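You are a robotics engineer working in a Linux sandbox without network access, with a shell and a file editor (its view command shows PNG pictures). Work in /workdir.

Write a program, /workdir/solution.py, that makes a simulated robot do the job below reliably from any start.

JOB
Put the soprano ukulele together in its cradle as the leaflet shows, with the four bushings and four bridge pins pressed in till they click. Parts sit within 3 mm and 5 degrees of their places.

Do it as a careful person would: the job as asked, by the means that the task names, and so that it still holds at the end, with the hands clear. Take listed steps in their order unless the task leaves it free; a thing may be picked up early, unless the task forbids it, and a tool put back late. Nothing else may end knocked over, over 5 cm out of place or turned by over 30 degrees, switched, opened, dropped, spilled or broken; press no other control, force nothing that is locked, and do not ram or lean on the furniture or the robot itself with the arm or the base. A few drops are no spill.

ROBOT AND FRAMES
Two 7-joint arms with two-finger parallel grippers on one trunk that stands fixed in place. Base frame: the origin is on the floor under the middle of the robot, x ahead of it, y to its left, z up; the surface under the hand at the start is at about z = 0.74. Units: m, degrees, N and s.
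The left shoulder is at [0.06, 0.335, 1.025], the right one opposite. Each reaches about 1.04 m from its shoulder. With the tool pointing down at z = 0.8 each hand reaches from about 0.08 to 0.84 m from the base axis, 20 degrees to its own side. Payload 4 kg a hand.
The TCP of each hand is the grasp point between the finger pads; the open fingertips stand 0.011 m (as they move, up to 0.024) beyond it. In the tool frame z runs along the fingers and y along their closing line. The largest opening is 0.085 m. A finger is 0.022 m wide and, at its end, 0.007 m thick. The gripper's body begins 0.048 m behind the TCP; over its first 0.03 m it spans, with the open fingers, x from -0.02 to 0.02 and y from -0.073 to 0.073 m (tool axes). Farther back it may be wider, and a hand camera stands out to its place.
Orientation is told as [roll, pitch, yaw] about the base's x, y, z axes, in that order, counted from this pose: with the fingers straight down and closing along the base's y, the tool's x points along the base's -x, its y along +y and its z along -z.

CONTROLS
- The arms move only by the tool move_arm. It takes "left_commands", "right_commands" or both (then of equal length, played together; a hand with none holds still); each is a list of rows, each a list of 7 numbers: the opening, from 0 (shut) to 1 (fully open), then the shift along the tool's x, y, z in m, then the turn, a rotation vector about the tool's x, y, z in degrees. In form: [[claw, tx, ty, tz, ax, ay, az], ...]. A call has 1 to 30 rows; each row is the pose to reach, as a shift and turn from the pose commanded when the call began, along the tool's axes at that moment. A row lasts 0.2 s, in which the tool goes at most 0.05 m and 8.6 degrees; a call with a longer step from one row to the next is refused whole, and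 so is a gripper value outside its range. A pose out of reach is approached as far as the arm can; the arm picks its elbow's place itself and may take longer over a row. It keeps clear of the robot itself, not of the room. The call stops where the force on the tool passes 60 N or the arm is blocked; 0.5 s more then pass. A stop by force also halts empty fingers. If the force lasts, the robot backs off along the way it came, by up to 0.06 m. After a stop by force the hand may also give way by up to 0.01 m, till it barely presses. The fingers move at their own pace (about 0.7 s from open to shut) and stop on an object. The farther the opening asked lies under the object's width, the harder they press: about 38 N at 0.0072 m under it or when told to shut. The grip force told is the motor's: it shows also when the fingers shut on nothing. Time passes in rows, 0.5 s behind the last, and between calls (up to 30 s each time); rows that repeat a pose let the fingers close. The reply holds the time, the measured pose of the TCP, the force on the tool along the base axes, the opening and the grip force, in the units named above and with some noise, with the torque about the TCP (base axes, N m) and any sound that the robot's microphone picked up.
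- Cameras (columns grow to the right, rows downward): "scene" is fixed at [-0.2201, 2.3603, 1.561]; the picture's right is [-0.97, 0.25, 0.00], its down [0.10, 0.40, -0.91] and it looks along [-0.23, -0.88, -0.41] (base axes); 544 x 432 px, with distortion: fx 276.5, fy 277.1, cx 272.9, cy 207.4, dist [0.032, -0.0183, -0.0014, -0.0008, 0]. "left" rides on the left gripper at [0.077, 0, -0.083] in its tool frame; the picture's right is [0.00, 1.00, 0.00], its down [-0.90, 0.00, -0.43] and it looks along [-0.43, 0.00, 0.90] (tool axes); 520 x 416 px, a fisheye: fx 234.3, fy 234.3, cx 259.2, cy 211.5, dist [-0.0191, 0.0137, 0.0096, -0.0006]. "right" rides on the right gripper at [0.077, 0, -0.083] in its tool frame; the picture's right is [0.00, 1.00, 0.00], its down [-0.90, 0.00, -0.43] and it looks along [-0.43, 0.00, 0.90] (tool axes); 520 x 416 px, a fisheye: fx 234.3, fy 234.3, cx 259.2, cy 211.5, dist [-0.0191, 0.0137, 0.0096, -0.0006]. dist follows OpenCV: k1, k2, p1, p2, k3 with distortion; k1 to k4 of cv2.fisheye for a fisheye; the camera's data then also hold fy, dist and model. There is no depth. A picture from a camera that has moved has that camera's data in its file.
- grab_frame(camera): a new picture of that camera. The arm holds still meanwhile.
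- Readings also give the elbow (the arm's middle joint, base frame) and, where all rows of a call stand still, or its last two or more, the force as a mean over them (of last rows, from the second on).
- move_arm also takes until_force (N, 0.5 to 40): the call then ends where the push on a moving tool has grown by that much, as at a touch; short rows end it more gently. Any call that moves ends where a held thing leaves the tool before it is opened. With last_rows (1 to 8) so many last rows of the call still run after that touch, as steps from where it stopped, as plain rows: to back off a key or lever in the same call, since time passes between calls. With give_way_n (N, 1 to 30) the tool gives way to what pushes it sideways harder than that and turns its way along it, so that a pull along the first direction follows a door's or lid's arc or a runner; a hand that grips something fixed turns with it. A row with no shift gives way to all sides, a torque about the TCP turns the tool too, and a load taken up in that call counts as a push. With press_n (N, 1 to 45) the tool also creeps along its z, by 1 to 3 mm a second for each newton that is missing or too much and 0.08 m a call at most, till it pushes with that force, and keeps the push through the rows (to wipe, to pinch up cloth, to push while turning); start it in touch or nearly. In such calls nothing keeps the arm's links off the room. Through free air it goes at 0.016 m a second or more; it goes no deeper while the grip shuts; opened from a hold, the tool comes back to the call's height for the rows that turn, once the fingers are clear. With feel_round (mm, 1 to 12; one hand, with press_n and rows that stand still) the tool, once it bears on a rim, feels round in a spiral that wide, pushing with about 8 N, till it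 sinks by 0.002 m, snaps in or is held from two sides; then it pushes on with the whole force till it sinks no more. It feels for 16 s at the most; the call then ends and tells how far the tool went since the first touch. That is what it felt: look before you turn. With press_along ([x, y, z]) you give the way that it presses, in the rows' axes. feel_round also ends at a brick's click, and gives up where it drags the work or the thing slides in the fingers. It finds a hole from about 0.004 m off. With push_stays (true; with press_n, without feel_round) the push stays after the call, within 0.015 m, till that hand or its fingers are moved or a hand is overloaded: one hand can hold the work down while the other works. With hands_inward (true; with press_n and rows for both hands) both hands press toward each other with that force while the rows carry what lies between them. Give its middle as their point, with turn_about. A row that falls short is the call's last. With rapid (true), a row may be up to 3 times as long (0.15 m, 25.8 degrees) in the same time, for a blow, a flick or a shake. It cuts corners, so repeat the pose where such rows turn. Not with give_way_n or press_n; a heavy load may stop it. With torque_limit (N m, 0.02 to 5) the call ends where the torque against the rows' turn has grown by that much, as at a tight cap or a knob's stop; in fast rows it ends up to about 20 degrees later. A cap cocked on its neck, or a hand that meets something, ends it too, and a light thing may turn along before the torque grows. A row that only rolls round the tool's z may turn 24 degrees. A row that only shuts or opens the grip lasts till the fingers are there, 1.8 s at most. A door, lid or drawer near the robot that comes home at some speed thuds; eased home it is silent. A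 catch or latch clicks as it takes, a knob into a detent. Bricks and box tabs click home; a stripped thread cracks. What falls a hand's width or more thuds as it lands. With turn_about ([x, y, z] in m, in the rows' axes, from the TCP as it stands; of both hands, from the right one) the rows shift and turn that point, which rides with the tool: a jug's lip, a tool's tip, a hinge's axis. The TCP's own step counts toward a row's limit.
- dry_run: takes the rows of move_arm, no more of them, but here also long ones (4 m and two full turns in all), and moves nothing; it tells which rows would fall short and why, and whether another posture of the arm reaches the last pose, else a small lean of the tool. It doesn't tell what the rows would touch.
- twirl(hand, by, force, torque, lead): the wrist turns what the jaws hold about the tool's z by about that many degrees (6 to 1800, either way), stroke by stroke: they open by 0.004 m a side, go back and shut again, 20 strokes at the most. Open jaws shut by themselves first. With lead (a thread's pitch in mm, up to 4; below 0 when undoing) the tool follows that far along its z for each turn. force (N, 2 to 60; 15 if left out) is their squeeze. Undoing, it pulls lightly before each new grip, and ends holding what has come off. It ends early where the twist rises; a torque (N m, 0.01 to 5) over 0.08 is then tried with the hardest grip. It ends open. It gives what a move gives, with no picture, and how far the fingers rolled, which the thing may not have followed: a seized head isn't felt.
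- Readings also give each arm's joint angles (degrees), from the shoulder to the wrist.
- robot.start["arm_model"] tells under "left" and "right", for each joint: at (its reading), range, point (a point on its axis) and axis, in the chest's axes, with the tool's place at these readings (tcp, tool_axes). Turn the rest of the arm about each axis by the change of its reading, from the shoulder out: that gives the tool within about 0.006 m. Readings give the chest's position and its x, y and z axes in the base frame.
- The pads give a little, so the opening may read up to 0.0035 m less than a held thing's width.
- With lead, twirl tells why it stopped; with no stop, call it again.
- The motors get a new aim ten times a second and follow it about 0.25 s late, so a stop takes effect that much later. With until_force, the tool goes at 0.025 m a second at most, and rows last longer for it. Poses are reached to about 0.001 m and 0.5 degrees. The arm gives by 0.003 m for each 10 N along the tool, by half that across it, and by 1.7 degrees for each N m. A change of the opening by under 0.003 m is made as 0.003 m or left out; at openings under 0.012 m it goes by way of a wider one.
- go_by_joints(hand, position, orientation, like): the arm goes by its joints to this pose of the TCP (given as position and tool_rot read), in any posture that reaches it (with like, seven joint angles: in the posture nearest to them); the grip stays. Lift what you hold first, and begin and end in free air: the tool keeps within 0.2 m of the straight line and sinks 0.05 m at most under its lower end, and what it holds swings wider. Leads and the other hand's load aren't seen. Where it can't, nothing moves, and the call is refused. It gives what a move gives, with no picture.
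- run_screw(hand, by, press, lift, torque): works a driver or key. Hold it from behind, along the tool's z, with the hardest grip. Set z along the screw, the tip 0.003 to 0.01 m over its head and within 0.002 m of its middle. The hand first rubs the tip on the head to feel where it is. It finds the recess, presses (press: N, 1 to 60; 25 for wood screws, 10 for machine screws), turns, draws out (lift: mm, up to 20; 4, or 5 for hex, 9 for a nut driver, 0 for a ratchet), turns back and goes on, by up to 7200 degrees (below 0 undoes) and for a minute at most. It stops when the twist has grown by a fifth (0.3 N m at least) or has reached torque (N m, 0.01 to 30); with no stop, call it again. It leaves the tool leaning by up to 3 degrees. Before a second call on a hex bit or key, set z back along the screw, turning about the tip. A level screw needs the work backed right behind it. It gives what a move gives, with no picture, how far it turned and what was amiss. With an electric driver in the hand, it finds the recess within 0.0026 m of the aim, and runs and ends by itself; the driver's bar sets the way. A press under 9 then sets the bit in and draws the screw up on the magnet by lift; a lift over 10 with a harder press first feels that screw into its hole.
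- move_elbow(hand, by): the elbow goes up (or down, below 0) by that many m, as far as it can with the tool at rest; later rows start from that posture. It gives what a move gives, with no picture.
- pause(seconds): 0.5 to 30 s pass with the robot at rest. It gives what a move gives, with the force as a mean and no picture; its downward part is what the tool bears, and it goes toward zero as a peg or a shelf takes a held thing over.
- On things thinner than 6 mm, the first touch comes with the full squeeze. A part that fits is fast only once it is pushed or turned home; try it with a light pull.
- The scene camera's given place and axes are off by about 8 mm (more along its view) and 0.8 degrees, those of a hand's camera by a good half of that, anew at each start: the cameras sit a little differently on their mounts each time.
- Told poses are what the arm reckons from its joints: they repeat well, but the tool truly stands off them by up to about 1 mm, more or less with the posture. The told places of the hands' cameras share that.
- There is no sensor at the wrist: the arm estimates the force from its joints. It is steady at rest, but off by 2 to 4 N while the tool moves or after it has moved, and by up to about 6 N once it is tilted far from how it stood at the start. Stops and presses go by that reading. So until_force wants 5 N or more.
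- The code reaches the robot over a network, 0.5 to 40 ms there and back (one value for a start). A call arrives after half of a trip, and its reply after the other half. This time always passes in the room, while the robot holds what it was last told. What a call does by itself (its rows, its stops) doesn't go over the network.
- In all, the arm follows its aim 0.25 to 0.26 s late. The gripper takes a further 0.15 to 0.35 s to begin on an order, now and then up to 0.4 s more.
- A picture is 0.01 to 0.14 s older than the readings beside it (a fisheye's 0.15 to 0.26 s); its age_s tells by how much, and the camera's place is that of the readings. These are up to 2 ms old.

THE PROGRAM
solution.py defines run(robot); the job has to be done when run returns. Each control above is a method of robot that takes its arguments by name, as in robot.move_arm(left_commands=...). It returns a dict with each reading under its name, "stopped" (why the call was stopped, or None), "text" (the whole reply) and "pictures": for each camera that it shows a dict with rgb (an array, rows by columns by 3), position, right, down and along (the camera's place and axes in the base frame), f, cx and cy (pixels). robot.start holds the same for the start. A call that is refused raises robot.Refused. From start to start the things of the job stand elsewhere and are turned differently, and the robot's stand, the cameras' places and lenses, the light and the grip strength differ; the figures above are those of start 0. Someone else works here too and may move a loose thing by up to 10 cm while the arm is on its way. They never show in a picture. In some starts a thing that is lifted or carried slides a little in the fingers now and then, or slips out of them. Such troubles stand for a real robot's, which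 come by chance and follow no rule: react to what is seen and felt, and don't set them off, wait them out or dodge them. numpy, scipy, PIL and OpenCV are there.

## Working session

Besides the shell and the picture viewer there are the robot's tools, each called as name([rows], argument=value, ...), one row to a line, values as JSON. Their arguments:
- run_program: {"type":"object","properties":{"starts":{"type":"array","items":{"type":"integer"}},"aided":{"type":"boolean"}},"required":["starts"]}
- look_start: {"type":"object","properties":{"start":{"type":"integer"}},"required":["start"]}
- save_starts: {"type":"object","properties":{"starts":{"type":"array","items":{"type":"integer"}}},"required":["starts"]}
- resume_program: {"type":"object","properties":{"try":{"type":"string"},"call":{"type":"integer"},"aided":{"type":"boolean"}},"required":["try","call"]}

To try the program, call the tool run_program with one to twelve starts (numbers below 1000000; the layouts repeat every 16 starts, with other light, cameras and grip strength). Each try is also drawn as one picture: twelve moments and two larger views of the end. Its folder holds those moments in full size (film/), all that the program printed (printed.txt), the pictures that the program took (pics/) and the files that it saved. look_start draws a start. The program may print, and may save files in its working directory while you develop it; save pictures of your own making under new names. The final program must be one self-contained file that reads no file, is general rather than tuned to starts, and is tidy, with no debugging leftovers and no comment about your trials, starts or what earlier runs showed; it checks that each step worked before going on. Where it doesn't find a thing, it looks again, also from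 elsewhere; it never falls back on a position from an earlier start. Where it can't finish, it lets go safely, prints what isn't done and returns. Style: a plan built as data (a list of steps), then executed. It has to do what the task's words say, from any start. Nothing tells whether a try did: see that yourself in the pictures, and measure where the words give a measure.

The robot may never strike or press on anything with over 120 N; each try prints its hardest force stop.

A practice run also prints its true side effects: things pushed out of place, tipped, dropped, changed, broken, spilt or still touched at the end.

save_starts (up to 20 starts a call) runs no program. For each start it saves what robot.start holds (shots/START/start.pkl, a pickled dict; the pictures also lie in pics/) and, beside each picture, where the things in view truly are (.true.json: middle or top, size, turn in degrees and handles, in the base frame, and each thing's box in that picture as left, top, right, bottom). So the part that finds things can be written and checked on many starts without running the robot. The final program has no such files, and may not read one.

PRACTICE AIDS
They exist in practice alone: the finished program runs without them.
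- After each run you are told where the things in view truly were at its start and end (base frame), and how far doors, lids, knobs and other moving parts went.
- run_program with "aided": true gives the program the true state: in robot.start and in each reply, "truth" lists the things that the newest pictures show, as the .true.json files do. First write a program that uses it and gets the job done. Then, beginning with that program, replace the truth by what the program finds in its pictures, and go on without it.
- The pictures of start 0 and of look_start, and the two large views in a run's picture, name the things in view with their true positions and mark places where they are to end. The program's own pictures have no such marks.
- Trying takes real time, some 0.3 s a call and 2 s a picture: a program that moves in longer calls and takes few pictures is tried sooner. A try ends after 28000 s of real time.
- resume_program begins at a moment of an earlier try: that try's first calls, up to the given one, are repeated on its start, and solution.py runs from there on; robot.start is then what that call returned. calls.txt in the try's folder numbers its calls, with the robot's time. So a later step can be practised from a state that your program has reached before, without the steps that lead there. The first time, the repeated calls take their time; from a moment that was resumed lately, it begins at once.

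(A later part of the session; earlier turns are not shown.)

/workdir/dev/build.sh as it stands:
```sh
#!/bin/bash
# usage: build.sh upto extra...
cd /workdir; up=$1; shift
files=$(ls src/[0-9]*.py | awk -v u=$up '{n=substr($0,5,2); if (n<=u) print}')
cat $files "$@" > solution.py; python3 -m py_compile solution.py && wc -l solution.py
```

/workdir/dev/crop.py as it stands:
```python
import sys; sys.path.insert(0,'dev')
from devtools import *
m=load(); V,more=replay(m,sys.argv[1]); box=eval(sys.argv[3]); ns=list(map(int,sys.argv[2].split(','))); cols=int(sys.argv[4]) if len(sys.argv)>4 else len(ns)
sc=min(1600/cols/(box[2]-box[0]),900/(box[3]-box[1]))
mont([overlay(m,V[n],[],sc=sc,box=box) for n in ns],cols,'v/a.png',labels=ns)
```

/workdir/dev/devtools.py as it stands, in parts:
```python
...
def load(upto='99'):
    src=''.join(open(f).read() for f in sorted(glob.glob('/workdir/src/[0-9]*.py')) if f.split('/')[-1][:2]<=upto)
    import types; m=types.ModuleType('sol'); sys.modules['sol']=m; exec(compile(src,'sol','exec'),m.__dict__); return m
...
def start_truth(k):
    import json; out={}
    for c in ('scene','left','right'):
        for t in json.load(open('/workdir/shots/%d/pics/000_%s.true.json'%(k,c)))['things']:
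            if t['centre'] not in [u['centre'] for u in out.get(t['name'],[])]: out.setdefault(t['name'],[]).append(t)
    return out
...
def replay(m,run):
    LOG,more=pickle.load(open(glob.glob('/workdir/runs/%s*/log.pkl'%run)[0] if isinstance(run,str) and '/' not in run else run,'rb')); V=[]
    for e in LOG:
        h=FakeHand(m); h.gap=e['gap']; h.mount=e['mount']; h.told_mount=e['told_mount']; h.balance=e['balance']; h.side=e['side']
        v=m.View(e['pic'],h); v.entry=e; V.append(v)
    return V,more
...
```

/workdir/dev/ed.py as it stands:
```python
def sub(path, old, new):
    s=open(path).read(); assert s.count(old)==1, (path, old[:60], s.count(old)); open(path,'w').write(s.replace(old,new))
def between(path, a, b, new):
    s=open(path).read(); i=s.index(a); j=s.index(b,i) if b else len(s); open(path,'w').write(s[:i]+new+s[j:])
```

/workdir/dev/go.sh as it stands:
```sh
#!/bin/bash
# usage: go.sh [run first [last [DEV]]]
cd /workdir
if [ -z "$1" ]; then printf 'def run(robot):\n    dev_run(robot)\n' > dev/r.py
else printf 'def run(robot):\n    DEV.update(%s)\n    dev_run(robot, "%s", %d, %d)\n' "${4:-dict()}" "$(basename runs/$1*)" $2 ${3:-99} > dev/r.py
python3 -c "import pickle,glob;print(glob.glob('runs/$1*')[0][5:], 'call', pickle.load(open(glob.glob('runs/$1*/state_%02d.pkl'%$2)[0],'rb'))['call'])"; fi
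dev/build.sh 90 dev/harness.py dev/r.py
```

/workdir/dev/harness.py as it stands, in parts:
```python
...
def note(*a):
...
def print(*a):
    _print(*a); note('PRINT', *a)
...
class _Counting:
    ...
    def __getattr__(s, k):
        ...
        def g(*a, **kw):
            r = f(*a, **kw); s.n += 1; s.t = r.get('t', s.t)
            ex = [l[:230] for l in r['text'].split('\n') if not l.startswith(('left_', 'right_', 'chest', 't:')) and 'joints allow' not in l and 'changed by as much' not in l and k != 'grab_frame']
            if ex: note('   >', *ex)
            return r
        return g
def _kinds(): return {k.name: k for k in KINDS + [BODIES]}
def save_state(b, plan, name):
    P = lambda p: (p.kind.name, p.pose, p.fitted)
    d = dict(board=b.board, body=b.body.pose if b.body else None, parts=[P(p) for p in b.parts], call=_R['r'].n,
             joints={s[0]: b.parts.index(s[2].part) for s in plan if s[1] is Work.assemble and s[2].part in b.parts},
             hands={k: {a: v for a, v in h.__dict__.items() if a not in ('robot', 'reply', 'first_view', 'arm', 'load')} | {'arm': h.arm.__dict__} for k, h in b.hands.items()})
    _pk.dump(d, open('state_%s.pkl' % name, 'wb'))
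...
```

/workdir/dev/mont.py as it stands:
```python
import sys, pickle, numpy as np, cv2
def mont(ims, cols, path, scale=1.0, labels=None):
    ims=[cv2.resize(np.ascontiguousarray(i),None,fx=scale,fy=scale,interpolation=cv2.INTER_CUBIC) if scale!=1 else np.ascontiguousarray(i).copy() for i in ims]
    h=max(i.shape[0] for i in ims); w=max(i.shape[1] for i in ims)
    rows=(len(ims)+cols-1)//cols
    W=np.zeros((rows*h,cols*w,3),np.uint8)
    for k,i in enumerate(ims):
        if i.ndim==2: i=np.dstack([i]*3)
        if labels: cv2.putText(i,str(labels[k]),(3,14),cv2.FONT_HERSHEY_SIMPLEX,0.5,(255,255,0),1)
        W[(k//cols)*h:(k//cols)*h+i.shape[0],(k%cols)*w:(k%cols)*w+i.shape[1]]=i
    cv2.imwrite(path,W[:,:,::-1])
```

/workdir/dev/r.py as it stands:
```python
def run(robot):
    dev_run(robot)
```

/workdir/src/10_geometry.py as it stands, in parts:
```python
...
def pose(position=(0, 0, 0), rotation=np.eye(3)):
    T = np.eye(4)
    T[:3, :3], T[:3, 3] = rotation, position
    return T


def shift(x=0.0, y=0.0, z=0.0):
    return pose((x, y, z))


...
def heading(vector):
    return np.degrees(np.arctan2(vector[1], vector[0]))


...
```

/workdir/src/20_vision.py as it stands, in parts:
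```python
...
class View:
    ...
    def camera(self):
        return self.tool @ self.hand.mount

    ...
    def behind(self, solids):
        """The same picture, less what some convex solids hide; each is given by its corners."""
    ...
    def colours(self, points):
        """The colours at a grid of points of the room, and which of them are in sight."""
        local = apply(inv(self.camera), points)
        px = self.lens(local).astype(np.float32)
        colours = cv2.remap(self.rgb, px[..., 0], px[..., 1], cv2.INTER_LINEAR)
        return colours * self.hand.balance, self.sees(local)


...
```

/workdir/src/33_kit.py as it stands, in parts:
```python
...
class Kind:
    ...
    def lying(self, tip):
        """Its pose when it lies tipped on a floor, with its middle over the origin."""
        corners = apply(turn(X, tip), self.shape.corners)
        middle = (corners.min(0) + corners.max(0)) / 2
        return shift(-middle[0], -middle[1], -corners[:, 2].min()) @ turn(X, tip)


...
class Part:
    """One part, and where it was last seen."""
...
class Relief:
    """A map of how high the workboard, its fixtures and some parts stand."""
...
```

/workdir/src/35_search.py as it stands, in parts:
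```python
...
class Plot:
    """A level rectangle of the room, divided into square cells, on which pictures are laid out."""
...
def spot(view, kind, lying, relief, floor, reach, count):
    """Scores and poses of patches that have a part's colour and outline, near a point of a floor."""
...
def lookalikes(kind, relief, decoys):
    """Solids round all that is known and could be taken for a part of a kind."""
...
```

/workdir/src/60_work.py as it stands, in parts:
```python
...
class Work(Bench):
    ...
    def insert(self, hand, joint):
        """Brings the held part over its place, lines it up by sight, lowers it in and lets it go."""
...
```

run_program(starts=[0,1], aided=true)

```text
start 0: the program ran to its end; ended at 697 s after 457 calls; force stops 0; side effects: none; picture: runs/026_start0/film.png
truly, at the start (base frame, m): ukulele neck middle [0.64, -0.124, 0.77], turned -175.0 degrees; fretboard middle [0.735, 0.12, 0.765], turned -90.0 degrees; bone nut middle [0.725, -0.365, 0.766], turned -90.0 degrees; bridge middle [0.72, 0.3, 0.765], turned -90.0 degrees; bone saddle middle [0.56, 0.26, 0.766], turned -90.0 degrees; tuner bushing middle [0.53, -0.33, 0.764], turned -90.0 degrees; tuner bushing middle [0.56, -0.375, 0.764], turned -90.0 degrees; tuner bushing middle [0.59, -0.33, 0.764], turned -90.0 degrees; tuner bushing middle [0.62, -0.375, 0.764], turned -90.0 degrees; soprano ukulele body middle [0.583, 0.105, 0.784], turned -90.0 degrees; ukulele workboard middle [0.635, -0.03, 0.767], turned -90.0 degrees
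truly, at the end (base frame, m): ukulele neck middle [0.571, -0.155, 0.799], turned -93.0 degrees; fretboard middle [0.574, -0.093, 0.814], turned -93.0 degrees; bridge middle [0.717, 0.291, 0.765], turned -90.0 degrees; tuner bushing middle [0.582, -0.235, 0.816], turned -95.0 degrees; tuner bushing middle [0.55, -0.233, 0.816], turned -93.0 degrees; tuner bushing middle [0.654, -0.299, 0.756], turned -66.0 degrees; ukulele workboard middle [0.633, -0.039, 0.767], turned -90.0 degrees; blue lead middle [0.435, 0.717, 0.743]; yellow lead middle [0.365, 0.718, 0.743]; red lead middle [0.295, 0.717, 0.743]; green lead middle [0.506, 0.718, 0.743]; teal t-shirt middle [0.608, -0.681, 0.772], its own corners (two of the hem, then the upper outer ends) [[0.529, -0.685, 0.741], [0.601, -0.677, 0.741], [0.657, -0.779, 0.741], [0.553, -0.604, 0.741]], the middle of its top edge [0.692, -0.703, 0.745], 20% lying open; ukulele leaflet middle [0.91, 0.0, 0.873], turned -92.0 degrees; white lead middle [0.576, 0.718, 0.743]; soprano ukulele body middle [0.583, 0.091, 0.784], turned -92.0 degrees
The fretboard: the neck is not where it was.
The nut: it does not go in.
The bushing: it is not where it was seen.
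The bushing: it is not where it was seen.
The bushing: something is in the way of the fingers.
The bushing: the neck is not where it was.
The bushing: the neck is not where it was.
The bushing: the neck is not where it was.
The bushing: the neck is not where it was.
The bushing: the neck is not where it was.
step 12 .py", line 1549, in assemble
    raise Trouble("it went wrong every time")
<run_path>.Trouble: it went wrong every time

start 1: the program ran to its end; ended at 314 s after 191 calls; force stops 0; side effects: none; picture: runs/026_start1/film.png
truly, at the start (base frame, m): ukulele neck middle [0.778, -0.226, 0.779], turned -90.0 degrees; fretboard middle [0.785, 0.07, 0.765], turned -90.0 degrees; bone nut middle [0.775, -0.415, 0.766], turned -90.0 degrees; bridge middle [0.77, 0.25, 0.765], turned -90.0 degrees; bone saddle middle [0.61, 0.21, 0.766], turned -90.0 degrees; bridge pin middle [0.504, 0.289, 0.743], turned 54.0 degrees; bridge pin middle [0.51, 0.244, 0.743], turned 180.0 degrees; bridge pin middle [0.612, 0.285, 0.756], turned 142.0 degrees; tuner bushing middle [0.58, -0.38, 0.764], turned -90.0 degrees; tuner bushing middle [0.61, -0.425, 0.764], turned -90.0 degrees; tuner bushing middle [0.64, -0.38, 0.764], turned -90.0 degrees; soprano ukulele body middle [0.633, 0.055, 0.784], turned -90.0 degrees; ukulele workboard middle [0.685, -0.08, 0.767], turned -90.0 degrees
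truly, at the end (base frame, m): ukulele neck middle [0.632, -0.19, 0.794], turned -90.0 degrees; fretboard middle [0.805, 0.069, 0.765], turned -95.0 degrees; bone nut middle [0.775, -0.415, 0.766], turned -90.0 degrees; bridge middle [0.77, 0.25, 0.765], turned -90.0 degrees; bone saddle middle [0.61, 0.21, 0.766], turned -90.0 degrees; bridge pin middle [0.504, 0.289, 0.743], turned 54.0 degrees; bridge pin middle [0.51, 0.244, 0.743], turned 180.0 degrees; bridge pin middle [0.613, 0.285, 0.756], turned 78.0 degrees; bridge pin middle [0.644, 0.288, 0.756], turned -15.0 degrees; tuner bushing middle [0.58, -0.38, 0.764], turned -90.0 degrees; tuner bushing middle [0.61, -0.425, 0.764], turned -90.0 degrees; tuner bushing middle [0.64, -0.38, 0.764], turned -90.0 degrees; tuner bushing middle [0.67, -0.425, 0.764], turned -90.0 degrees; ukulele workboard middle [0.685, -0.08, 0.767], turned -90.0 degrees; soprano ukulele body middle [0.633, 0.055, 0.784], turned -90.0 degrees; green plug middle [0.535, 0.563, 0.747], turned 130.0 degrees
The fretboard: the fingers closed on nothing.
step 8 py", line 1153, in locate
    raise Trouble(f"no {kind.name} is in sight")
<run_path>.Trouble: no fretboard is in sight
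```

```bash
cd /workdir; ls runs | tail -3; cut -c1-150 runs/026_start0/notes.txt | head -150
```

```text
025_start14
026_start0
026_start1
   0    0.0 ==== step 0 find the body real 0
   0    0.0 ==== step 1 tune the left camera real 2
  14   23.4 ==== step 2 look over the left half of the bench real 11
  27   41.5 ==== step 3 tune the right camera real 17
  42   63.7 ==== step 4 look over the right half of the bench real 25
  55   82.2 ==== step 5 find the parts real 32
  55   82.2 [('fretboard', [153.0, -46.0, -40.0]), ('bridge', [138.0, 238.0, -40.0]), ('nut', [142.0, -426.0, -37.0]), ('saddle', [-22.0, 199.0, -39.0
  55   82.2 ==== step 6 make way for the neck real 38
  55   82.2 ==== step 7 fit the neck real 38
  58   96.1 examine neck [0.34 0.64 0.94 0.08 0.08 0.02] [0.91] #16
  61   98.9 examine neck [-0.03 -1.2  -0.08  0.12  0.03  0.02] [0.91 0.96] #17
  64  103.2 grip 38.10 0.24
  69  111.1 hold neck [ 1.02 -0.2   0.41  0.05  3.21  0.  ] [0.93] #18
  72  114.1 hold neck [ 1.02 -0.19  0.46  0.12  3.38 -0.01] [0.97] #19
  72  114.1 base body [ 0.3  -0.22  0.15  0.    0.   -0.  ] [1. 1.] #19
  74  121.9 lowered 1.82 [ 0.4 -0.7  0.6] [-0.12  0.46 -1.81 -0.5  -0.01 -0.22]
  83  129.9 base body [-0.53  0.32 -0.02  0.03 -0.   -0.27] [1. 1.] #21
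  83  129.9 inspect neck [0.33 0.14 1.04 0.57 0.93 0.58] [0.87 1.  ] #21
  83  129.9 misfit 1.42 -0.25 1.24
  83  129.9 ==== step 8 fit the fretboard real 55
  89  142.4 examine fretboard [-0.06 -0.62 -1.48 -0.12  0.01 -0.22] [0.77] #22
  92  145.4 examine fretboard [ 0.06  0.17  0.92 -0.25 -0.04  0.06] [0.76 0.7 ] #23
  95  150.2 grip 39.90 0.24
  99  156.2 hold fretboard [-0.42  0.05  0.69  0.15 -0.33  0.12] [0.8] #24
 102  159.2 hold fretboard [-0.37 -0.02  0.63  0.2  -0.34  0.16] [0.78] #25
 102  159.2 base neck [ 2.17  0.46 -1.36 -0.01  0.02  0.44] [0.92 0.38] #25
 104  162.8 lowered -0.64 [-0.4 -0.9  3.9] [ 0.4   0.12  0.64  0.13 -0.13 -0.37]
 112  169.9 base neck [ 0.47 -1.07  0.08 -0.    0.   -0.22] [0.38 0.17] #27
 112  169.9 PRINT The fretboard: the neck is not where it was.
 112  169.9 TROUBLE [   1.08  -72.55   48.43 -127.27  127.26    0.09]
 117  175.1 examine fretboard [ 0.21  0.31  0.13 -0.01  0.    0.04] [0.7] #28
 120  179.0 examine fretboard [-0.01 -0.09 -0.14  0.05 -0.01 -0.01] [0.7  0.69] #29
 123  184.9 grip 39.90 0.81
 127  188.9 hold fretboard [ 0.11  0.04 -0.    0.11  0.01  0.07] [0.75] #30
 130  191.9 hold fretboard [ 0.12 -0.01  0.01  0.16 -0.03  0.1 ] [0.76] #31
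 130  191.9 base neck [-0.02 -0.6  -0.89  0.    0.01  0.02] [0.82 0.44] #31
 132  195.5 lowered 0.19 [ 0.9 -0.8  4.3] [ 0.63  0.16 -0.19  0.09 -0.09 -0.21]
 140  202.8 base neck [ 0.05 -0.82 -0.01  0.   -0.    0.  ] [0.62 0.  ] #33
 140  202.8 inspect fretboard [0.29 0.41 0.01 0.2  0.02 0.31] [0.67 0.7 ] #33
 140  202.8 misfit 0.50 0.39 0.37
 140  202.8 ==== step 9 fit the nut real 86
 146  217.2 examine nut [-0.15  0.13  0.11 -0.    0.    0.61] [1.] #34
 149  220.0 examine nut [ 0.05 -0.01  0.64 -0.   -0.07  0.01] [1.   0.82] #35
 152  224.5 grip 5.30 -0.43
 156  230.1 hold nut [-0.06 -0.   -0.   -0.   -0.    0.  ] [0.37] #36
 159  233.0 hold nut [-0.27 -0.    0.06  0.    0.14 -0.  ] [1.] #37
 159  233.0 base neck [-0.71  0.92  1.81  0.04 -0.04  0.04] [0.94 0.7 ] #37
 161  236.7 lowered 2.90 [-0.3 -0.6  1.3] [ 0.21 -0.5  -2.9  -0.07 -0.19 -0.07]
 162  253.8    > the right tool went since the first touch: [0.001, 0.0008, 0.0]
 162  253.8 felt 2.80 [2.6 0.8 6.6] [ 1.32 -1.2  -2.8   0.33  0.51  0.63]
 165  256.7 hold nut [-0.26 -0.    0.05  0.    0.12 -0.  ] [1.] #38
 165  256.7 base neck [ 0.14  0.42  0.57 -0.01 -0.04  0.02] [0.89 0.59] #38
 167  260.3 lowered 4.54 [ 0.6 -1.3  0.5] [ 0.22 -0.28 -4.54  0.04 -0.15 -0.34]
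 168  277.4    > the right tool went since the first touch: [0.0025, 0.0014, -0.0017]
 168  277.4 felt 2.14 [-5.4 -6.3  9.2] [ 3.03 -1.86 -2.13 -0.56 -0.35 -0.04]
 171  280.1 hold nut [-0.28 -0.    0.04  0.    0.11 -0.  ] [1.] #39
 171  280.1 base neck [-0.07 -0.21 -0.02  0.04 -0.02  0.05] [0.93 0.06] #39
 173  283.5 lowered 4.37 [-1.  -0.5  1.1] [ 0.59 -1.3  -4.37  0.   -0.18  0.11]
 174  300.6    > the right tool went since the first touch: [0.0035, 0.0008, -0.0021]
 174  300.6 felt 2.17 [-5.2 -6.8  8.9] [ 4.18 -1.87 -2.16 -0.3  -0.38  1.21]
 175  301.6 PRINT The nut: it does not go in.
 175  301.6 TROUBLE [   5.08 -245.83   29.19  179.8     0.17   -0.16]
 185  314.4 examine nut [ 0.43 -0.25  0.14 -0.    0.01 -0.27] [1.] #40
 188  317.6 examine nut [ 0.14  0.01  0.8  -0.    0.05  0.07] [1.   0.82] #41
 191  322.0 grip 5.30 0.07
 195  327.1 hold nut [-1.25  0.   -0.1  -0.   -0.06  0.  ] [0.18] #42
 198  330.0 hold nut [-0.61  0.    0.04  0.    0.13  0.  ] [0.81] #43
 198  330.0 base neck [-2.08  1.18 -0.21  0.04 -0.04 -0.53] [0.96 0.62] #43
 200  334.1 lowered 1.88 [ 0.2 -0.1  1.2] [ 0.6  -0.35 -1.88  0.06 -0.04  0.08]
 207  340.2 base neck [ 0.2  -0.22 -0.22 -0.01 -0.04 -0.12] [0.62 0.94] #45
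 207  340.2 inspect nut [ 0.55  0.18  1.64 -0.1  -0.43  0.26] [0.95 0.72] #45
 207  340.2 misfit 0.62 1.64 0.51
 210  346.2 touch 0.50 [-2.2  0.   5.2]
 211  348.6 pushed 0.60 [-1.4  0.4  1.8] 0
 218  354.3 base neck [ 0.27  0.13 -0.05  0.    0.01 -0.03] [0.74 0.91] #47
 218  354.3 inspect nut [ 0.66  0.38  1.8  -0.16 -0.62  0.37] [0.78 1.  ] #47
 218  354.3 misfit 0.80 1.80 0.74
 221  360.3 touch 0.75 [-0.2 -0.8  2.3]
 222  364.4 pushed 0.65 [-0.4 -2.   3.4] 0
 229  369.9 base neck [-0.08  0.21  0.25  0.   -0.03  0.29] [0.71 0.89] #49
 229  369.9 inspect nut [ 0.12  0.23  0.4  -0.1  -0.58 -0.68] [1. 1.] #49
 229  369.9 misfit 0.28 0.40 0.90
 229  369.9 ==== step 10 fit bushing 1 real 187
 233  374.2 examine bushing [-0.31  0.37 -0.22 -0.01  0.01  0.17] [0.85] #50
 236  376.9 examine bushing [-0.11 -0.02 -0.62  0.01 -0.   -0.2 ] [0.89 0.73] #51
 239  381.4 grip 12.30 -0.03
 243  386.2 hold bushing [-0.7   0.   -0.06  0.   -0.02 -0.  ] [0.66] #52
 246  389.1 hold bushing [-0.78  0.   -0.06 -0.   -0.    0.  ] [0.72] #53
 246  389.1 base neck [ 0.05 -0.05  0.16  0.03 -0.03 -0.15] [0.95 0.81] #53
 248  392.1 lowered 14.29 [-1.4  1.7  2.3] [  0.54  -0.   -14.29   0.14  -0.1    0.07]
 249  401.4    > the right tool went since the first touch: [-0.0024, -0.0019, -0.006] stopped in row 2 (right hand): it sank and bears again, or is h
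 249  401.4 felt 8.29 [ 0.3 -0.5  0.6] [-1.71  1.62 -8.31  0.14  0.7  -0.03]
 252  404.1 hold bushing [-1.13 -0.   -0.07  0.    0.05 -0.  ] [0.45] #54
 252  404.1 base neck [-0.06 -0.04 -0.53 -0.01 -0.02 -0.07] [0.94 0.12] #54
 254  407.8 lowered 8.93 [ 0.  -0.7  0.7] [ 0.58 -0.02 -8.92 -0.16  0.03  0.21]
 255  423.1    > the right tool went since the first touch: [-0.0025, -0.0007, -0.0081] stopped in row 2 (right hand): it sank and bears again, or is 
 255  423.1 felt 0.83 [-0.1  0.5  2.1] [-1.98  0.91 -0.85  0.25  0.42 -0.59]
 263  431.0 base neck [ 0.12 -0.78  0.25 -0.01 -0.04 -0.3 ] [0.78 0.84] #56
 266  436.9 touch 1.72 [-0.9 -0.5  1.3]
 267  441.1    > heard: snap
 267  441.1 pushed 0.72 [0.6 1.4 1.3] 1
 269  443.0 ==== step 11 fit bushing 2 real 229
 273  447.3 examine bushing [ 0.73  0.31 -0.23 -0.    0.01  0.74] [0.89] #57
 276  450.1 examine bushing [ 0.05  0.02  0.34  0.03 -0.    0.87] [0.88 0.7 ] #58
 279  454.4 grip 12.30 -0.22
 283  459.4 hold bushing [ 0.04 -0.    0.   -0.   -0.04 -0.  ] [0.64] #59
 286  462.3 hold bushing [ 0.17  0.   -0.    0.   -0.07  0.  ] [0.65] #60
 286  462.3 base neck [ 0.15  0.01  0.73  0.01 -0.    0.39] [0.97 0.71] #60
 288  466.5 lowered 1.82 [0.3 0.  2.2] [ 0.09 -0.38 -1.82  0.05 -0.03 -0.1 ]
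 295  473.1 base neck [ 0.1   0.12 -0.21 -0.   -0.02  0.01] [0.76 0.95] #62
 298  478.9 touch 1.44 [-1.2 -0.5  2.8]
 299  483.2    > heard: snap
 299  483.2 pushed 0.24 [-0.5  0.5  3.6] 1
 301  485.1 ==== step 12 fit bushing 3 real 248
 305  489.0 examine bushing [-0.51 -0.48  0.   -0.   -0.   -0.07] [0.11] #63
 305  489.0 PRINT The bushing: it is not where it was seen.
 305  489.0 TROUBLE [ -54.12 -391.96   15.14 -179.92    0.4     0.02]
 317  510.6 examine bushing [-1.12  0.13  0.01  0.   -0.    0.48] [0.13] #66
 317  510.6 PRINT The bushing: it is not where it was seen.
 317  510.6 TROUBLE [ -23.67 -436.39   14.52 -179.94   -0.13    0.11]
 329  532.4 examine bushing [-1.52 -0.67 -0.11 -0.01  0.    0.6 ] [0.85] #69
 332  535.4 examine bushing [ 0.24  0.15  1.64 -0.04 -0.01 -0.03] [0.82 0.57] #70
 334  538.3 PRINT The bushing: something is in the way of the fingers.
 334  538.3 TROUBLE [   5.94 -399.83  -17.01  179.8     0.01    0.  ]
 346  559.7 examine bushing [-1.04 -0.08 -0.05 -0.   -0.   -1.41] [0.85] #73
 349  562.5 examine bushing [ 0.19 -0.01  1.12  0.02 -0.01 -0.1 ] [0.89 0.73] #74
 352  567.1 grip 12.30 -0.36
 356  571.9 hold bushing [-0.39  0.   -0.01 -0.   -0.05  0.  ] [0.63] #75
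 359  574.8 hold bushing [-0.46 -0.   -0.02 -0.    0.    0.  ] [0.7] #76
 359  574.8 base neck [-1.35  4.08  0.56 -0.    0.   -0.07] [0.02 0.09] #76
 359  574.8 PRINT The bushing: the neck is not where it was.
 359  574.8 TROUBLE [  15.1  -315.2    44.83 -179.65   -0.19   -1.18]
 369  588.2 examine bushing [ 0.26 -0.19 -0.19 -0.    0.    0.61] [0.88] #77
 372  591.4 examine bushing [-0.03 -0.09 -0.28  0.03 -0.01  0.45] [0.88 0.78] #78
 375  596.1 grip 12.30 -0.21
 379  600.9 hold bushing [-0.44 -0.   -0.03 -0.   -0.04 -0.  ] [0.67] #79
 382  603.9 hold bushing [-0.49  0.   -0.05 -0.   -0.02 -0.  ] [0.63] #80
 382  603.9 base neck [-1.46 -0.67  0.07 -0.   -0.    0.01] [0.03 0.01] #80
 382  603.9 PRINT The bushing: the neck is not where it was.
 382  603.9 TROUBLE [  15.76 -315.63   44.39 -179.75   -0.07   -1.57]
 392  616.4 examine bushing [ 0.84 -0.31 -0.14  0.   -0.01  0.31] [0.88] #81
 395  619.6 examine bushing [ 0.06  0.07  0.55  0.01 -0.02  0.61] [0.86 0.83] #82
 398  623.9 grip 12.30 -0.47
 402  628.7 hold bushing [-0.09  0.   -0.   -0.   -0.05 -0.  ] [0.67] #83
 405  631.6 hold bushing [-0.21  0.   -0.03 -0.   -0.04  0.  ] [0.58] #84
 405  631.6 base neck [ 0.63 -0.21 -0.11 -0.   -0.   -0.05] [0.03 0.05] #84
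 405  631.6 PRINT The bushing: the neck is not where it was.
 405  631.6 TROUBLE [  14.6  -315.64   44.07 -179.92    0.09   -0.41]
 415  644.5 examine bushing [ 0.14  0.09 -0.05  0.01 -0.01  0.06] [0.89] #85
 418  647.5 examine bushing [-0.04 -0.14 -0.36  0.04 -0.03  0.19] [0.89 0.7 ] #86
```

```bash
cd /workdir && export OMP_NUM_THREADS=1 && cat > dev/track.py <<'E'
import sys,glob,pickle,numpy as np
LOG,more=pickle.load(open(glob.glob('/workdir/runs/%s*/log.pkl'%sys.argv[1])[0],'rb'))
for name in sys.argv[2].split(','):
    last=None; out=[]
    for e in LOG:
        ts=[(np.round(np.array(t['centre'])*1000).astype(int).tolist(),t['yaw'],t['tilt']) for t in e['truth'] or [] if t['name'].endswith(name)]
        if ts and ts!=last: out.append('#%d %s'%(e['n'],' '.join('%d,%d,%d/%d/%d'%(*c,y,t) for c,y,t in ts))); last=ts
    print(name,' | '.join(out))
E
python3 dev/track.py 026_start0 workboard,body,neck,bridge; python3 dev/track.py 026_start1 fretboard; cut -c1-170 runs/026_start1/notes.txt | tail -n +16 | head -20; python3 dev/crop.py 026_start0 62,63,64,65,70,74,75,76 "(0,0,519,415)" 4
```

```text
workboard #0 635,-30,767/-90/0 | #63 633,-39,767/-90/0
body #0 583,105,784/-90/0 | #38 583,106,784/-90/0 | #39 584,106,784/-91/0 | #54 583,105,786/-90/1 | #55 583,106,784/-90/0 | #63 582,87,789/-91/2 | #75 582,88,784/-91/0 | #77 582,89,784/-91/0 | #79 582,89,785/-91/0 | #83 582,90,785/-92/0 | #86 582,90,784/-92/0 | #91 583,91,784/-92/0
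neck #0 640,-124,770/-175/4 | #18 627,-138,853/-90/4 | #19 583,-140,839/-90/2 | #20 584,-140,794/-90/0 | #30 583,-140,794/-90/0 | #39 582,-139,794/-90/0 | #54 583,-141,802/-90/2 | #55 582,-140,794/-90/0 | #57 583,-140,794/-90/0 | #63 578,-158,802/-91/1 | #71 577,-157,799/-91/2 | #77 577,-157,800/-91/1 | #78 577,-157,799/-91/2 | #79 574,-156,799/-92/2 | #81 574,-156,799/-92/1 | #83 573,-156,799/-93/2 | #85 573,-156,799/-93/1 | #87 572,-156,799/-93/1 | #89 572,-156,801/-93/0 | #90 572,-156,799/-93/1 | #91 571,-155,799/-93/1
bridge #0 720,300,765/-90/0 | #63 717,291,765/-90/0
fretboard #0 785,70,765/-90/0 | #24 805,69,765/-95/0
  73  111.8 lowered 4.08 [-0.4  0.3  0.7] [-0.03  0.12 -4.09 -0.18 -0.51 -0.09]
  82  121.3 base body [-0.65  0.24  0.32  0.02 -0.03 -0.69] [1. 1.] #21
  82  121.3 inspect neck [ 0.49  0.22  0.96  0.6  -0.18  0.38] [0.9  0.97] #21
  82  121.3 misfit 1.44 -0.38 0.73
  82  121.3 ==== step 8 fit the fretboard real 49
  88  134.1 examine fretboard [-0.58 -0.75 -0.98  0.08 -0.04 -0.14] [0.85] #22
  91  137.0 examine fretboard [ 0.11  0.21  0.56 -0.04 -0.13  0.  ] [0.85 0.82] #23
  94  141.8    > stopped in row 2 (left hand): the held thing left the tool; the commanded pose is now the measured one
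  94  141.8 grip 0.00 4.86
  94  141.8 PRINT The fretboard: the fingers closed on nothing.
  94  141.8 TROUBLE [ 151.19   67.36  -15.92  123.7  -123.46   21.06]
 191  314.2 Traceback (most recent call last):
  File "solution.py", line 1683, in dev_run
    action(work, *arguments)
    ~~~~~~^^^^^^^^^^^^^^^^^^
  File "solution.py", line 1536, in assemble
    self.locate(joint.kind)
    ~~~~~~~~~~~^^^^^^^^^^^^
  File "solution.py", line 1153, in locate
    raise Trouble(f"no {kind.name} is in sight")
```

View /workdir/v/a.png

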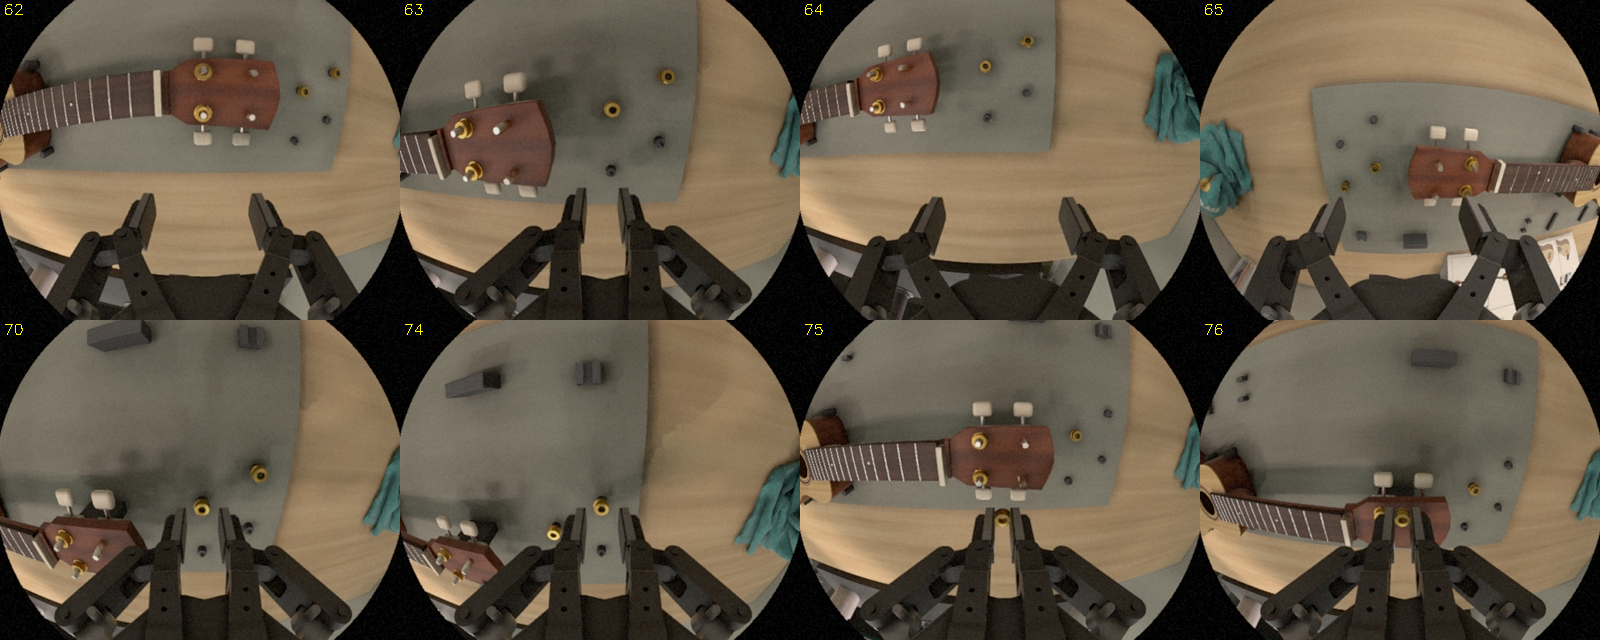

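```bash
cd /workdir && python3 - <<'E'
import sys; sys.path.insert(0,'dev')
from ed import *
sub('dev/harness.py',"            if ex: note('   >', *ex)\n","""            if ex: note('   >', *ex)
            side = 'left' if 'left_commands' in kw or kw.get('hand') == 'left' else 'right'
            if k != 'grab_frame':
                rows = kw.get(side + '_commands', [[0]])
                _TRACE.write('%4d %6.1f %s %s rows %d open %.1f %s | pos %s rot %s gap %.1f grip %.0f F %s\\n' % (s.n, s.t, k[:5], side[0], len(rows), rows[-1][0] * 85,
                    {a: b for a, b in kw.items() if a in ('until_force', 'press_n')} or '', np.array(r[side + '_position']) * 1000, np.array(r[side + '_tool_rot']),
                    r[side + '_finger_gap'] * 1000, r[side + '_grip_force'], np.array(r[side + '_ft_force']))); _TRACE.flush()
""")
sub('dev/harness.py',"_R = {}\n","_R = {}; _TRACE = open('trace.txt', 'w')\n")
E
dev/go.sh 026_start0 11 12; sed -i 's/dev_run(robot, "026_start0", 11, 12)/dev_run(robot, "026_start0", 11, 11); r = robot.grab_frame(camera="right"); print(truth(r, "neck"), truth(r, "workboard"))/' dev/r.py; dev/build.sh 90 dev/harness.py dev/r.py; sed -n 293,306p runs/026_start0/calls.txt
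```

```text
026_start0 call 269
1699 solution.py
1699 solution.py
293 471.7 s move_arm
294 473.1 s move_arm
295 473.1 s grab_frame
296 474.6 s move_arm
297 475.9 s move_arm
298 478.9 s move_arm
299 483.2 s move_arm
300 484.1 s move_arm
301 485.1 s move_arm
302 485.9 s move_arm
303 487.2 s move_arm
304 489.0 s move_arm
305 489.0 s grab_frame
306 490.2 s move_arm
```

resume_program(try="026_start0", call=269, aided=true)

```text
start 0: the program ran to its end; ended at 485 s after 34 calls; force stops 0; side effects: none; picture: runs/027_start0/film.png
truly, at the start (base frame, m): ukulele neck middle [0.64, -0.124, 0.77], turned -175.0 degrees; fretboard middle [0.735, 0.12, 0.765], turned -90.0 degrees; bone nut middle [0.725, -0.365, 0.766], turned -90.0 degrees; bridge middle [0.72, 0.3, 0.765], turned -90.0 degrees; bone saddle middle [0.56, 0.26, 0.766], turned -90.0 degrees; tuner bushing middle [0.53, -0.33, 0.764], turned -90.0 degrees; tuner bushing middle [0.56, -0.375, 0.764], turned -90.0 degrees; tuner bushing middle [0.59, -0.33, 0.764], turned -90.0 degrees; tuner bushing middle [0.62, -0.375, 0.764], turned -90.0 degrees; soprano ukulele body middle [0.583, 0.105, 0.784], turned -90.0 degrees; ukulele workboard middle [0.635, -0.03, 0.767], turned -90.0 degrees
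truly, at the end (base frame, m): ukulele neck middle [0.583, -0.14, 0.794], turned -90.0 degrees; fretboard middle [0.583, -0.077, 0.81], turned -90.0 degrees; bone nut middle [0.584, -0.187, 0.81], turned -90.0 degrees; bridge middle [0.72, 0.3, 0.765], turned -90.0 degrees; bone saddle middle [0.56, 0.26, 0.766], turned -90.0 degrees; tuner bushing middle [0.599, -0.219, 0.808], turned -91.0 degrees; tuner bushing middle [0.567, -0.219, 0.808], turned -92.0 degrees; tuner bushing middle [0.59, -0.33, 0.764], turned -90.0 degrees; tuner bushing middle [0.62, -0.375, 0.764], turned -90.0 degrees; ukulele workboard middle [0.635, -0.03, 0.767], turned -90.0 degrees; yellow plug middle [0.385, 0.613, 0.747], turned 168.0 degrees; blue plug middle [0.415, 0.613, 0.747], turned 31.0 degrees; yellow plug middle [0.345, 0.613, 0.747], turned 119.0 degrees; blue plug middle [0.455, 0.613, 0.747], turned 170.0 degrees; red plug middle [0.315, 0.613, 0.747], turned 171.0 degrees; green plug middle [0.485, 0.613, 0.747], turned 130.0 degrees
[([0.583, -0.14, 0.794], -90.0, 0)] [([0.635, -0.03, 0.767], -90.0, 0)]
```

```bash
cd /workdir && cat runs/027_start0/trace.txt | tail -14; tail -5 runs/027_start0/notes.txt | cut -c1-200; dev/go.sh 026_start1 8 8
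```

```text
 286  463.3 move_ r rows 6 open 0.0 {'until_force': 8} | pos [ 566.6 -219.1  852.1] rot [  0.    0.4 179.5] gap 12.3 grip 38 F [-1.  -1.5  0. ]
 288  464.6 move_ r rows 3 open 0.0  | pos [ 566.6 -219.   849.1] rot [  0.    0.4 180. ] gap 12.3 grip 38 F [-1.   0.   0.5]
 289  467.5 move_ r rows 12 open 0.0 {'until_force': 6} | pos [ 566.6 -218.6  833.9] rot [ -0.1  -0.1 180. ] gap 12.3 grip 38 F [-1.4  0.7  0.9]
 290  468.8 move_ r rows 2 open 19.3  | pos [ 566.6 -218.6  833.9] rot [ -0.1  -0.1 180. ] gap 19.2 grip 0 F [-1.6  0.7  1. ]
 291  470.0 move_ r rows 3 open 19.3  | pos [ 566.3 -218.8  855.7] rot [ -0.1   0.  180. ] gap 19.2 grip 0 F [ 0.3 -1.3  0. ]
 292  471.8 move_ r rows 4 open 70.0  | pos [ 566.1 -219.   856.5] rot [  0.    0.3 180. ] gap 70.0 grip 0 F [-0.5  0.4  0.9]
 294  472.8 move_ r rows 2 open 70.0  | pos [ 506.4 -218.6  855.9] rot [  0.    0.5 180. ] gap 70.0 grip 0 F [ 0.  -1.3  1.3]
 295  474.1 move_ r rows 4 open 70.0  | pos [ 506.4 -218.6  856. ] rot [  0.    0.3 180. ] gap 70.0 grip 0 F [-0.1 -0.6 -0.4]
 297  475.1 move_ r rows 2 open 7.0  | pos [ 565.9 -218.7  855.9] rot [ -0.3   0.1 180. ] gap 7.7 grip 0 F [-2.1 -0.4  0.3]
 298  476.4 move_ r rows 4 open 7.0  | pos [ 566.4 -218.9  855.7] rot [ -0.3   0.3 180. ] gap 8.0 grip 0 F [-0.7 -0.8  0.1]
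 299  479.7 move_ r rows 13 open 7.0 {'until_force': 6} | pos [ 566.8 -218.4  837.3] rot [ -0.3   0.3 180. ] gap 8.0 grip 0 F [-0.6  0.1  1.3]
 300  483.4 move_ r rows 23 open 7.0 {'until_force': 25} | pos [ 568.9 -218.1  835.9] rot [ -0.3   0.5 179.9] gap 14.3 grip 1 F [ 0.2 -1.7  0. ]
 301  484.4 move_ r rows 2 open 7.0  | pos [ 565.9 -219.3  839.6] rot [  0.1  -0.1 179.9] gap 7.3 grip 0 F [-0.3  0.   1.5]
 302  485.3 move_ r rows 2 open 7.0  | pos [ 565.8 -219.3  857.3] rot [  0.    0.2 179.9] gap 7.3 grip 0 F [ 0.  -1.6 -0.1]
 296  474.1 base neck [ 0.11 -0.04 -0.02  0.   -0.01 -0.03] [0.78 0.95] #5
 299  479.7 touch 1.44 [-0.6  0.1  1.3]
 300  483.4    > heard: snap
 300  483.4 pushed 0.04 [ 0.2 -1.7  0. ] 1
 302  485.3 PRINT [([0.583, -0.14, 0.794], -90.0, 0)] [([0.635, -0.03, 0.767], -90.0, 0)]
026_start1 call 82
1699 solution.py
```

resume_program(try="026_start1", call=82, aided=true)

```text
start 1: the program ran to its end; ended at 424 s after 171 calls; force stops 0; side effects: none; picture: runs/028_start1/film.png
truly, at the start (base frame, m): ukulele neck middle [0.778, -0.226, 0.779], turned -90.0 degrees; fretboard middle [0.785, 0.07, 0.765], turned -90.0 degrees; bone nut middle [0.775, -0.415, 0.766], turned -90.0 degrees; bridge middle [0.77, 0.25, 0.765], turned -90.0 degrees; bone saddle middle [0.61, 0.21, 0.766], turned -90.0 degrees; bridge pin middle [0.504, 0.289, 0.743], turned 54.0 degrees; bridge pin middle [0.51, 0.244, 0.743], turned 180.0 degrees; bridge pin middle [0.612, 0.285, 0.756], turned 142.0 degrees; tuner bushing middle [0.58, -0.38, 0.764], turned -90.0 degrees; tuner bushing middle [0.61, -0.425, 0.764], turned -90.0 degrees; tuner bushing middle [0.64, -0.38, 0.764], turned -90.0 degrees; soprano ukulele body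 middle [0.633, 0.055, 0.784], turned -90.0 degrees; ukulele workboard middle [0.685, -0.08, 0.767], turned -90.0 degrees
truly, at the end (base frame, m): ukulele neck middle [0.632, -0.19, 0.794], turned -90.0 degrees; fretboard middle [0.817, 0.069, 0.763], turned -89.0 degrees; bone nut middle [0.775, -0.415, 0.766], turned -90.0 degrees; bridge middle [0.77, 0.25, 0.765], turned -90.0 degrees; bone saddle middle [0.61, 0.21, 0.766], turned -90.0 degrees; bridge pin middle [0.504, 0.289, 0.743], turned 54.0 degrees; bridge pin middle [0.51, 0.244, 0.743], turned 180.0 degrees; bridge pin middle [0.613, 0.285, 0.756], turned 78.0 degrees; bridge pin middle [0.644, 0.288, 0.756], turned -15.0 degrees; tuner bushing middle [0.58, -0.38, 0.764], turned -90.0 degrees; tuner bushing middle [0.61, -0.425, 0.764], turned -90.0 degrees; tuner bushing middle [0.64, -0.38, 0.764], turned -90.0 degrees; tuner bushing middle [0.67, -0.425, 0.764], turned -90.0 degrees; ukulele workboard middle [0.685, -0.08, 0.767], turned -90.0 degrees; soprano ukulele body middle [0.633, 0.055, 0.784], turned -90.0 degrees; green plug middle [0.535, 0.563, 0.747], turned 130.0 degrees
The fretboard: the fingers closed on nothing.
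The fretboard: the fingers closed on nothing.
step 8 py", line 1153, in locate
    raise Trouble(f"no {kind.name} is in sight")
<run_path>.Trouble: no fretboard is in sight
```

```bash
cd /workdir && head -18 runs/028_start1/trace.txt; head -12 runs/028_start1/notes.txt | cut -c1-200; python3 dev/crop.py 026_start1 22,23,24,25 "(0,0,519,415)" 4
```

```text
  83  122.3 pause r rows 1 open 0.0  | pos [ 633.  -134.3  853.4] rot [  0.1  -0.2 -90.2] gap 70.0 grip 0 F [-3.3  1.5 -0.8]
  84  123.4 move_ r rows 3 open 70.0  | pos [ 633.  -134.4  929.1] rot [ -0.1   0.  -90.1] gap 70.0 grip 0 F [ 0.2  0.7 -0.6]
  85  126.5 move_ r rows 13 open 70.0  | pos [ 400.6 -480.4 1008.6] rot [  0.2  -0.2 -44.6] gap 70.0 grip 0 F [-1.2 -1.   0.1]
  86  127.9 move_ r rows 4 open 70.0  | pos [ 401.1 -480.1 1008.3] rot [  0.   -0.1 -44.8] gap 70.0 grip 0 F [-1.1 -0.5  0.1]
  87  131.7 move_ l rows 16 open 52.0  | pos [782.3 138.  863.7] rot [-6.3 12.5 89.3] gap 52.4 grip 0 F [ 0.1  0.4 -0.9]
  88  133.4 move_ l rows 6 open 52.0  | pos [783.1 138.7 809.8] rot [-6.8 12.5 89.7] gap 52.4 grip 0 F [-0.6 -2.3 -1.7]
  90  134.9 move_ l rows 4 open 52.0  | pos [782.4  80.4 807.7] rot [-6.7 12.7 89.6] gap 52.4 grip 0 F [-0.5 -1.9  0.1]
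  91  136.2 move_ l rows 4 open 52.0  | pos [782.4  80.4 803.7] rot [-6.7 12.7 89.1] gap 52.4 grip 0 F [-0.1 -1.6 -0.4]
  93  137.6 move_ l rows 4 open 52.0  | pos [782.4  79.5 801.8] rot [-6.7 12.7 89.1] gap 52.4 grip 0 F [-0.4 -1.4  1.6]
  94  139.1 move_ l rows 5 open 52.0 {'until_force': 8} | pos [782.4  79.8 788.7] rot [-6.7 12.2 89.1] gap 52.4 grip 0 F [-0.3 -1.2 -0.7]
  95  144.8 move_ l rows 2 open 0.0  | pos [782.3  79.  792.8] rot [-6.9 12.4 89.3] gap 0.0 grip 4 F [-1.4 -2.4  4.7]
  96  146.4 move_ l rows 2 open 6.0  | pos [781.9  79.1 793. ] rot [-6.9 12.4 89.3] gap 5.1 grip 0 F [-0.1 -1.  -0.8]
  97  147.5 move_ l rows 3 open 6.0  | pos [782.   79.7 813.4] rot [-6.9 12.4 89.3] gap 5.1 grip 0 F [-1.1 -0.8 -2.9]
  98  148.4 move_ l rows 2 open 6.0  | pos [772.2  82.  878.4] rot [-6.9 12.4 89.4] gap 5.1 grip 0 F [ 1.2 -1.2 -1.4]
  99  151.7 move_ l rows 14 open 85.0  | pos [680.1  67.6 878.9] rot [  -0.2    0.  -179.8] gap 85.3 grip 0 F [-0.3 -1.4 -0.3]
 100  153.0 move_ l rows 4 open 85.0  | pos [680.1  67.6 879.1] rot [  -0.2    0.  -180. ] gap 85.3 grip 0 F [ 0.  -0.9  0.4]
 102  159.0 move_ l rows 26 open 85.0  | pos [708.1 139.4 878.7] rot [-0.1  0.   0. ] gap 85.3 grip 0 F [-0.4 -1.4 -1.6]
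 103  160.3 move_ l rows 4 open 85.0  | pos [708.  139.2 878.7] rot [-0.1  0.   0. ] gap 85.3 grip 0 F [-1.3 -1.1 -1.1]
  83  122.3 ==== step 8 fit the fretboard real 0
  89  133.4 examine fretboard [-0.22 -0.31 -0.68  0.07 -0.04 -0.16] [0.83] #0
  92  136.2 examine fretboard [-0.07 -0.04 -0.27  0.04 -0.09  0.01] [0.82 0.91] #1
  95  144.8 grip 0.00 5.03
  95  144.8 PRINT The fretboard: the fingers closed on nothing.
  95  144.8 TROUBLE [ 150.4    67.46  -16.12  123.58 -123.6    20.84]
 150  241.8 examine fretboard [ 7.9  -0.03 -0.09 -0.27  0.04  1.12] [0.93] #16
 153  244.5 examine fretboard [ 0.03  0.08 -0.02 -0.06  0.06 -0.  ] [0.93 0.89] #17
 156  249.6 grip 10.50 9.01
 156  249.6 PRINT The fretboard: the fingers closed on nothing.
 156  249.6 TROUBLE [ 170.39   66.54  -12.12  119.27 -128.06   27.25]
 253  423.9 Traceback (most recent call last):
```

View /workdir/v/a.png

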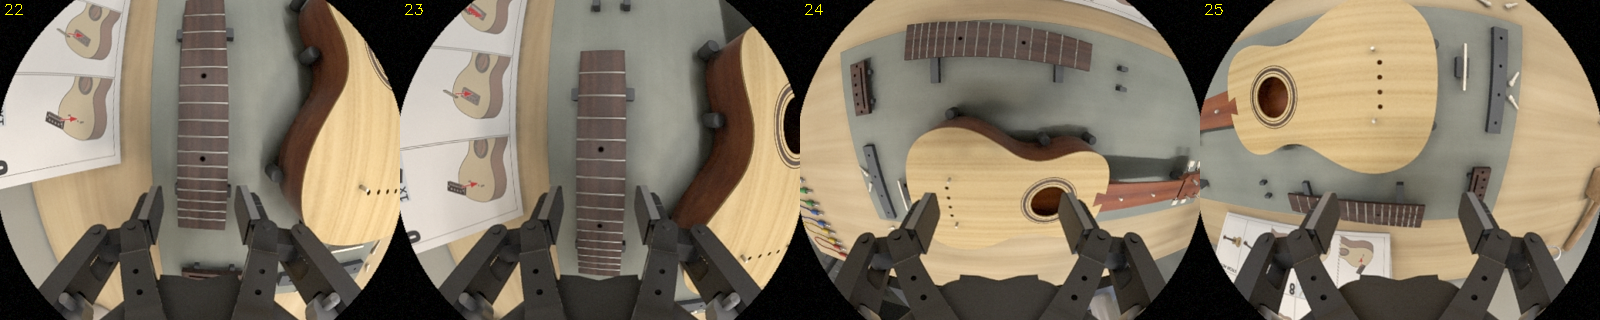

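```bash
cd /workdir && export OMP_NUM_THREADS=1 && cat > dev/t.py <<'E'
import sys,time; sys.path.insert(0,'dev')
from devtools import *
m=load()
for k in range(16):
    t=start_truth(k); print(k,[ (n,[round(x*1000) for x in t[n][0]['centre'][:2]],t[n][0]['yaw']) for n in ('fretboard','ukulele neck') if n in t])
V,more=replay(m,'026_start1'); B=more['body']; kind=m.FRETBOARDS
neck=m.Part(m.NECKS,B@m.shift(0,-73.2,0),True)
relief=m.Relief(B,[neck]); ims=[]
for n in (24,25,26,27,28,29):
    v=V[n]; masked=v.behind(m.lookalikes(kind,relief,[]))
    ps=m.spot(masked,kind,kind.lying(0),relief,np.r_[v.camera[:2,3],B[2,3]+m.BOARD],260,3)
    print(n,[(round(s,2),T[:2,3].round().tolist(),round(m.heading(T[:,0]))) for s,T in ps])
    plot=m.Plot(m.pose(np.r_[v.camera[:2,3],B[2,3]+m.BOARD+4]),(-260,260),(-260,260),2); c,seen=masked.colours(plot.points)
    tint=np.log(c+6)@kind.tint; ims.append(np.uint8(np.hstack([np.clip(c,0,255)*seen[...,None],np.dstack([np.clip(tint*200+100,0,255)*seen]*3)])))
mont(ims,3,'v/a.png')
E
python3 dev/t.py
```

```text
0 [('fretboard', [735, 120], -90.0), ('ukulele neck', [640, -124], -175.0)]
1 [('fretboard', [785, 70], -90.0), ('ukulele neck', [778, -226], -90.0)]
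2 [('fretboard', [785, 121], -90.0), ('ukulele neck', [705, -191], -1.0)]
3 [('fretboard', [735, 121], -90.0), ('ukulele neck', [728, -175], -90.0)]
4 [('fretboard', [735, 120], -90.0), ('ukulele neck', [728, -176], -90.0)]
5 [('fretboard', [785, 221], -90.0), ('ukulele neck', [801, -105], 90.0)]
6 [('fretboard', [735, 71], -90.0), ('ukulele neck', [728, -225], -90.0)]
7 [('fretboard', [785, 170], -90.0), ('ukulele neck', [695, -96], -173.0)]
8 [('fretboard', [785, 171], -90.0), ('ukulele neck', [778, -125], -90.0)]
9 [('fretboard', [735, 121], -90.0), ('ukulele neck', [728, -175], -90.0)]
10 [('fretboard', [735, 121], -90.0), ('ukulele neck', [654, -119], 6.0)]
11 [('fretboard', [735, 121], -90.0), ('ukulele neck', [728, -175], -90.0)]
12 [('fretboard', [735, 220], -90.0), ('ukulele neck', [728, -76], -90.0)]
13 [('fretboard', [785, 71], -90.0), ('ukulele neck', [778, -225], -90.0)]
14 [('fretboard', [785, 171], -90.0), ('ukulele neck', [778, -125], -90.0)]
15 [('fretboard', [785, 170], -90.0), ('ukulele neck', [778, -126], -90.0)]
24 [(0.58, [805.0, 43.0], -5), (0.44, [707.0, 254.0], -91), (0.42, [693.0, 47.0], 172)]
25 [(0.32, [806.0, 76.0], -10), (0.32, [679.0, 255.0], -91), (0.31, [802.0, -33.0], -142)]
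26 [(0.6, [850.0, -34.0], 178), (0.59, [808.0, 58.0], -5), (0.43, [695.0, 44.0], 166)]
27 [(0.39, [709.0, 258.0], -96), (0.37, [607.0, 145.0], -79), (0.36, [811.0, 89.0], -5)]
28 [(0.38, [626.0, 156.0], -96), (0.31, [672.0, 258.0], -96), (0.28, [714.0, 141.0], 80)]
29 [(0.31, [573.0, 49.0], -171), (0.26, [583.0, -50.0], 0), (0.25, [608.0, 260.0], 86)]
```

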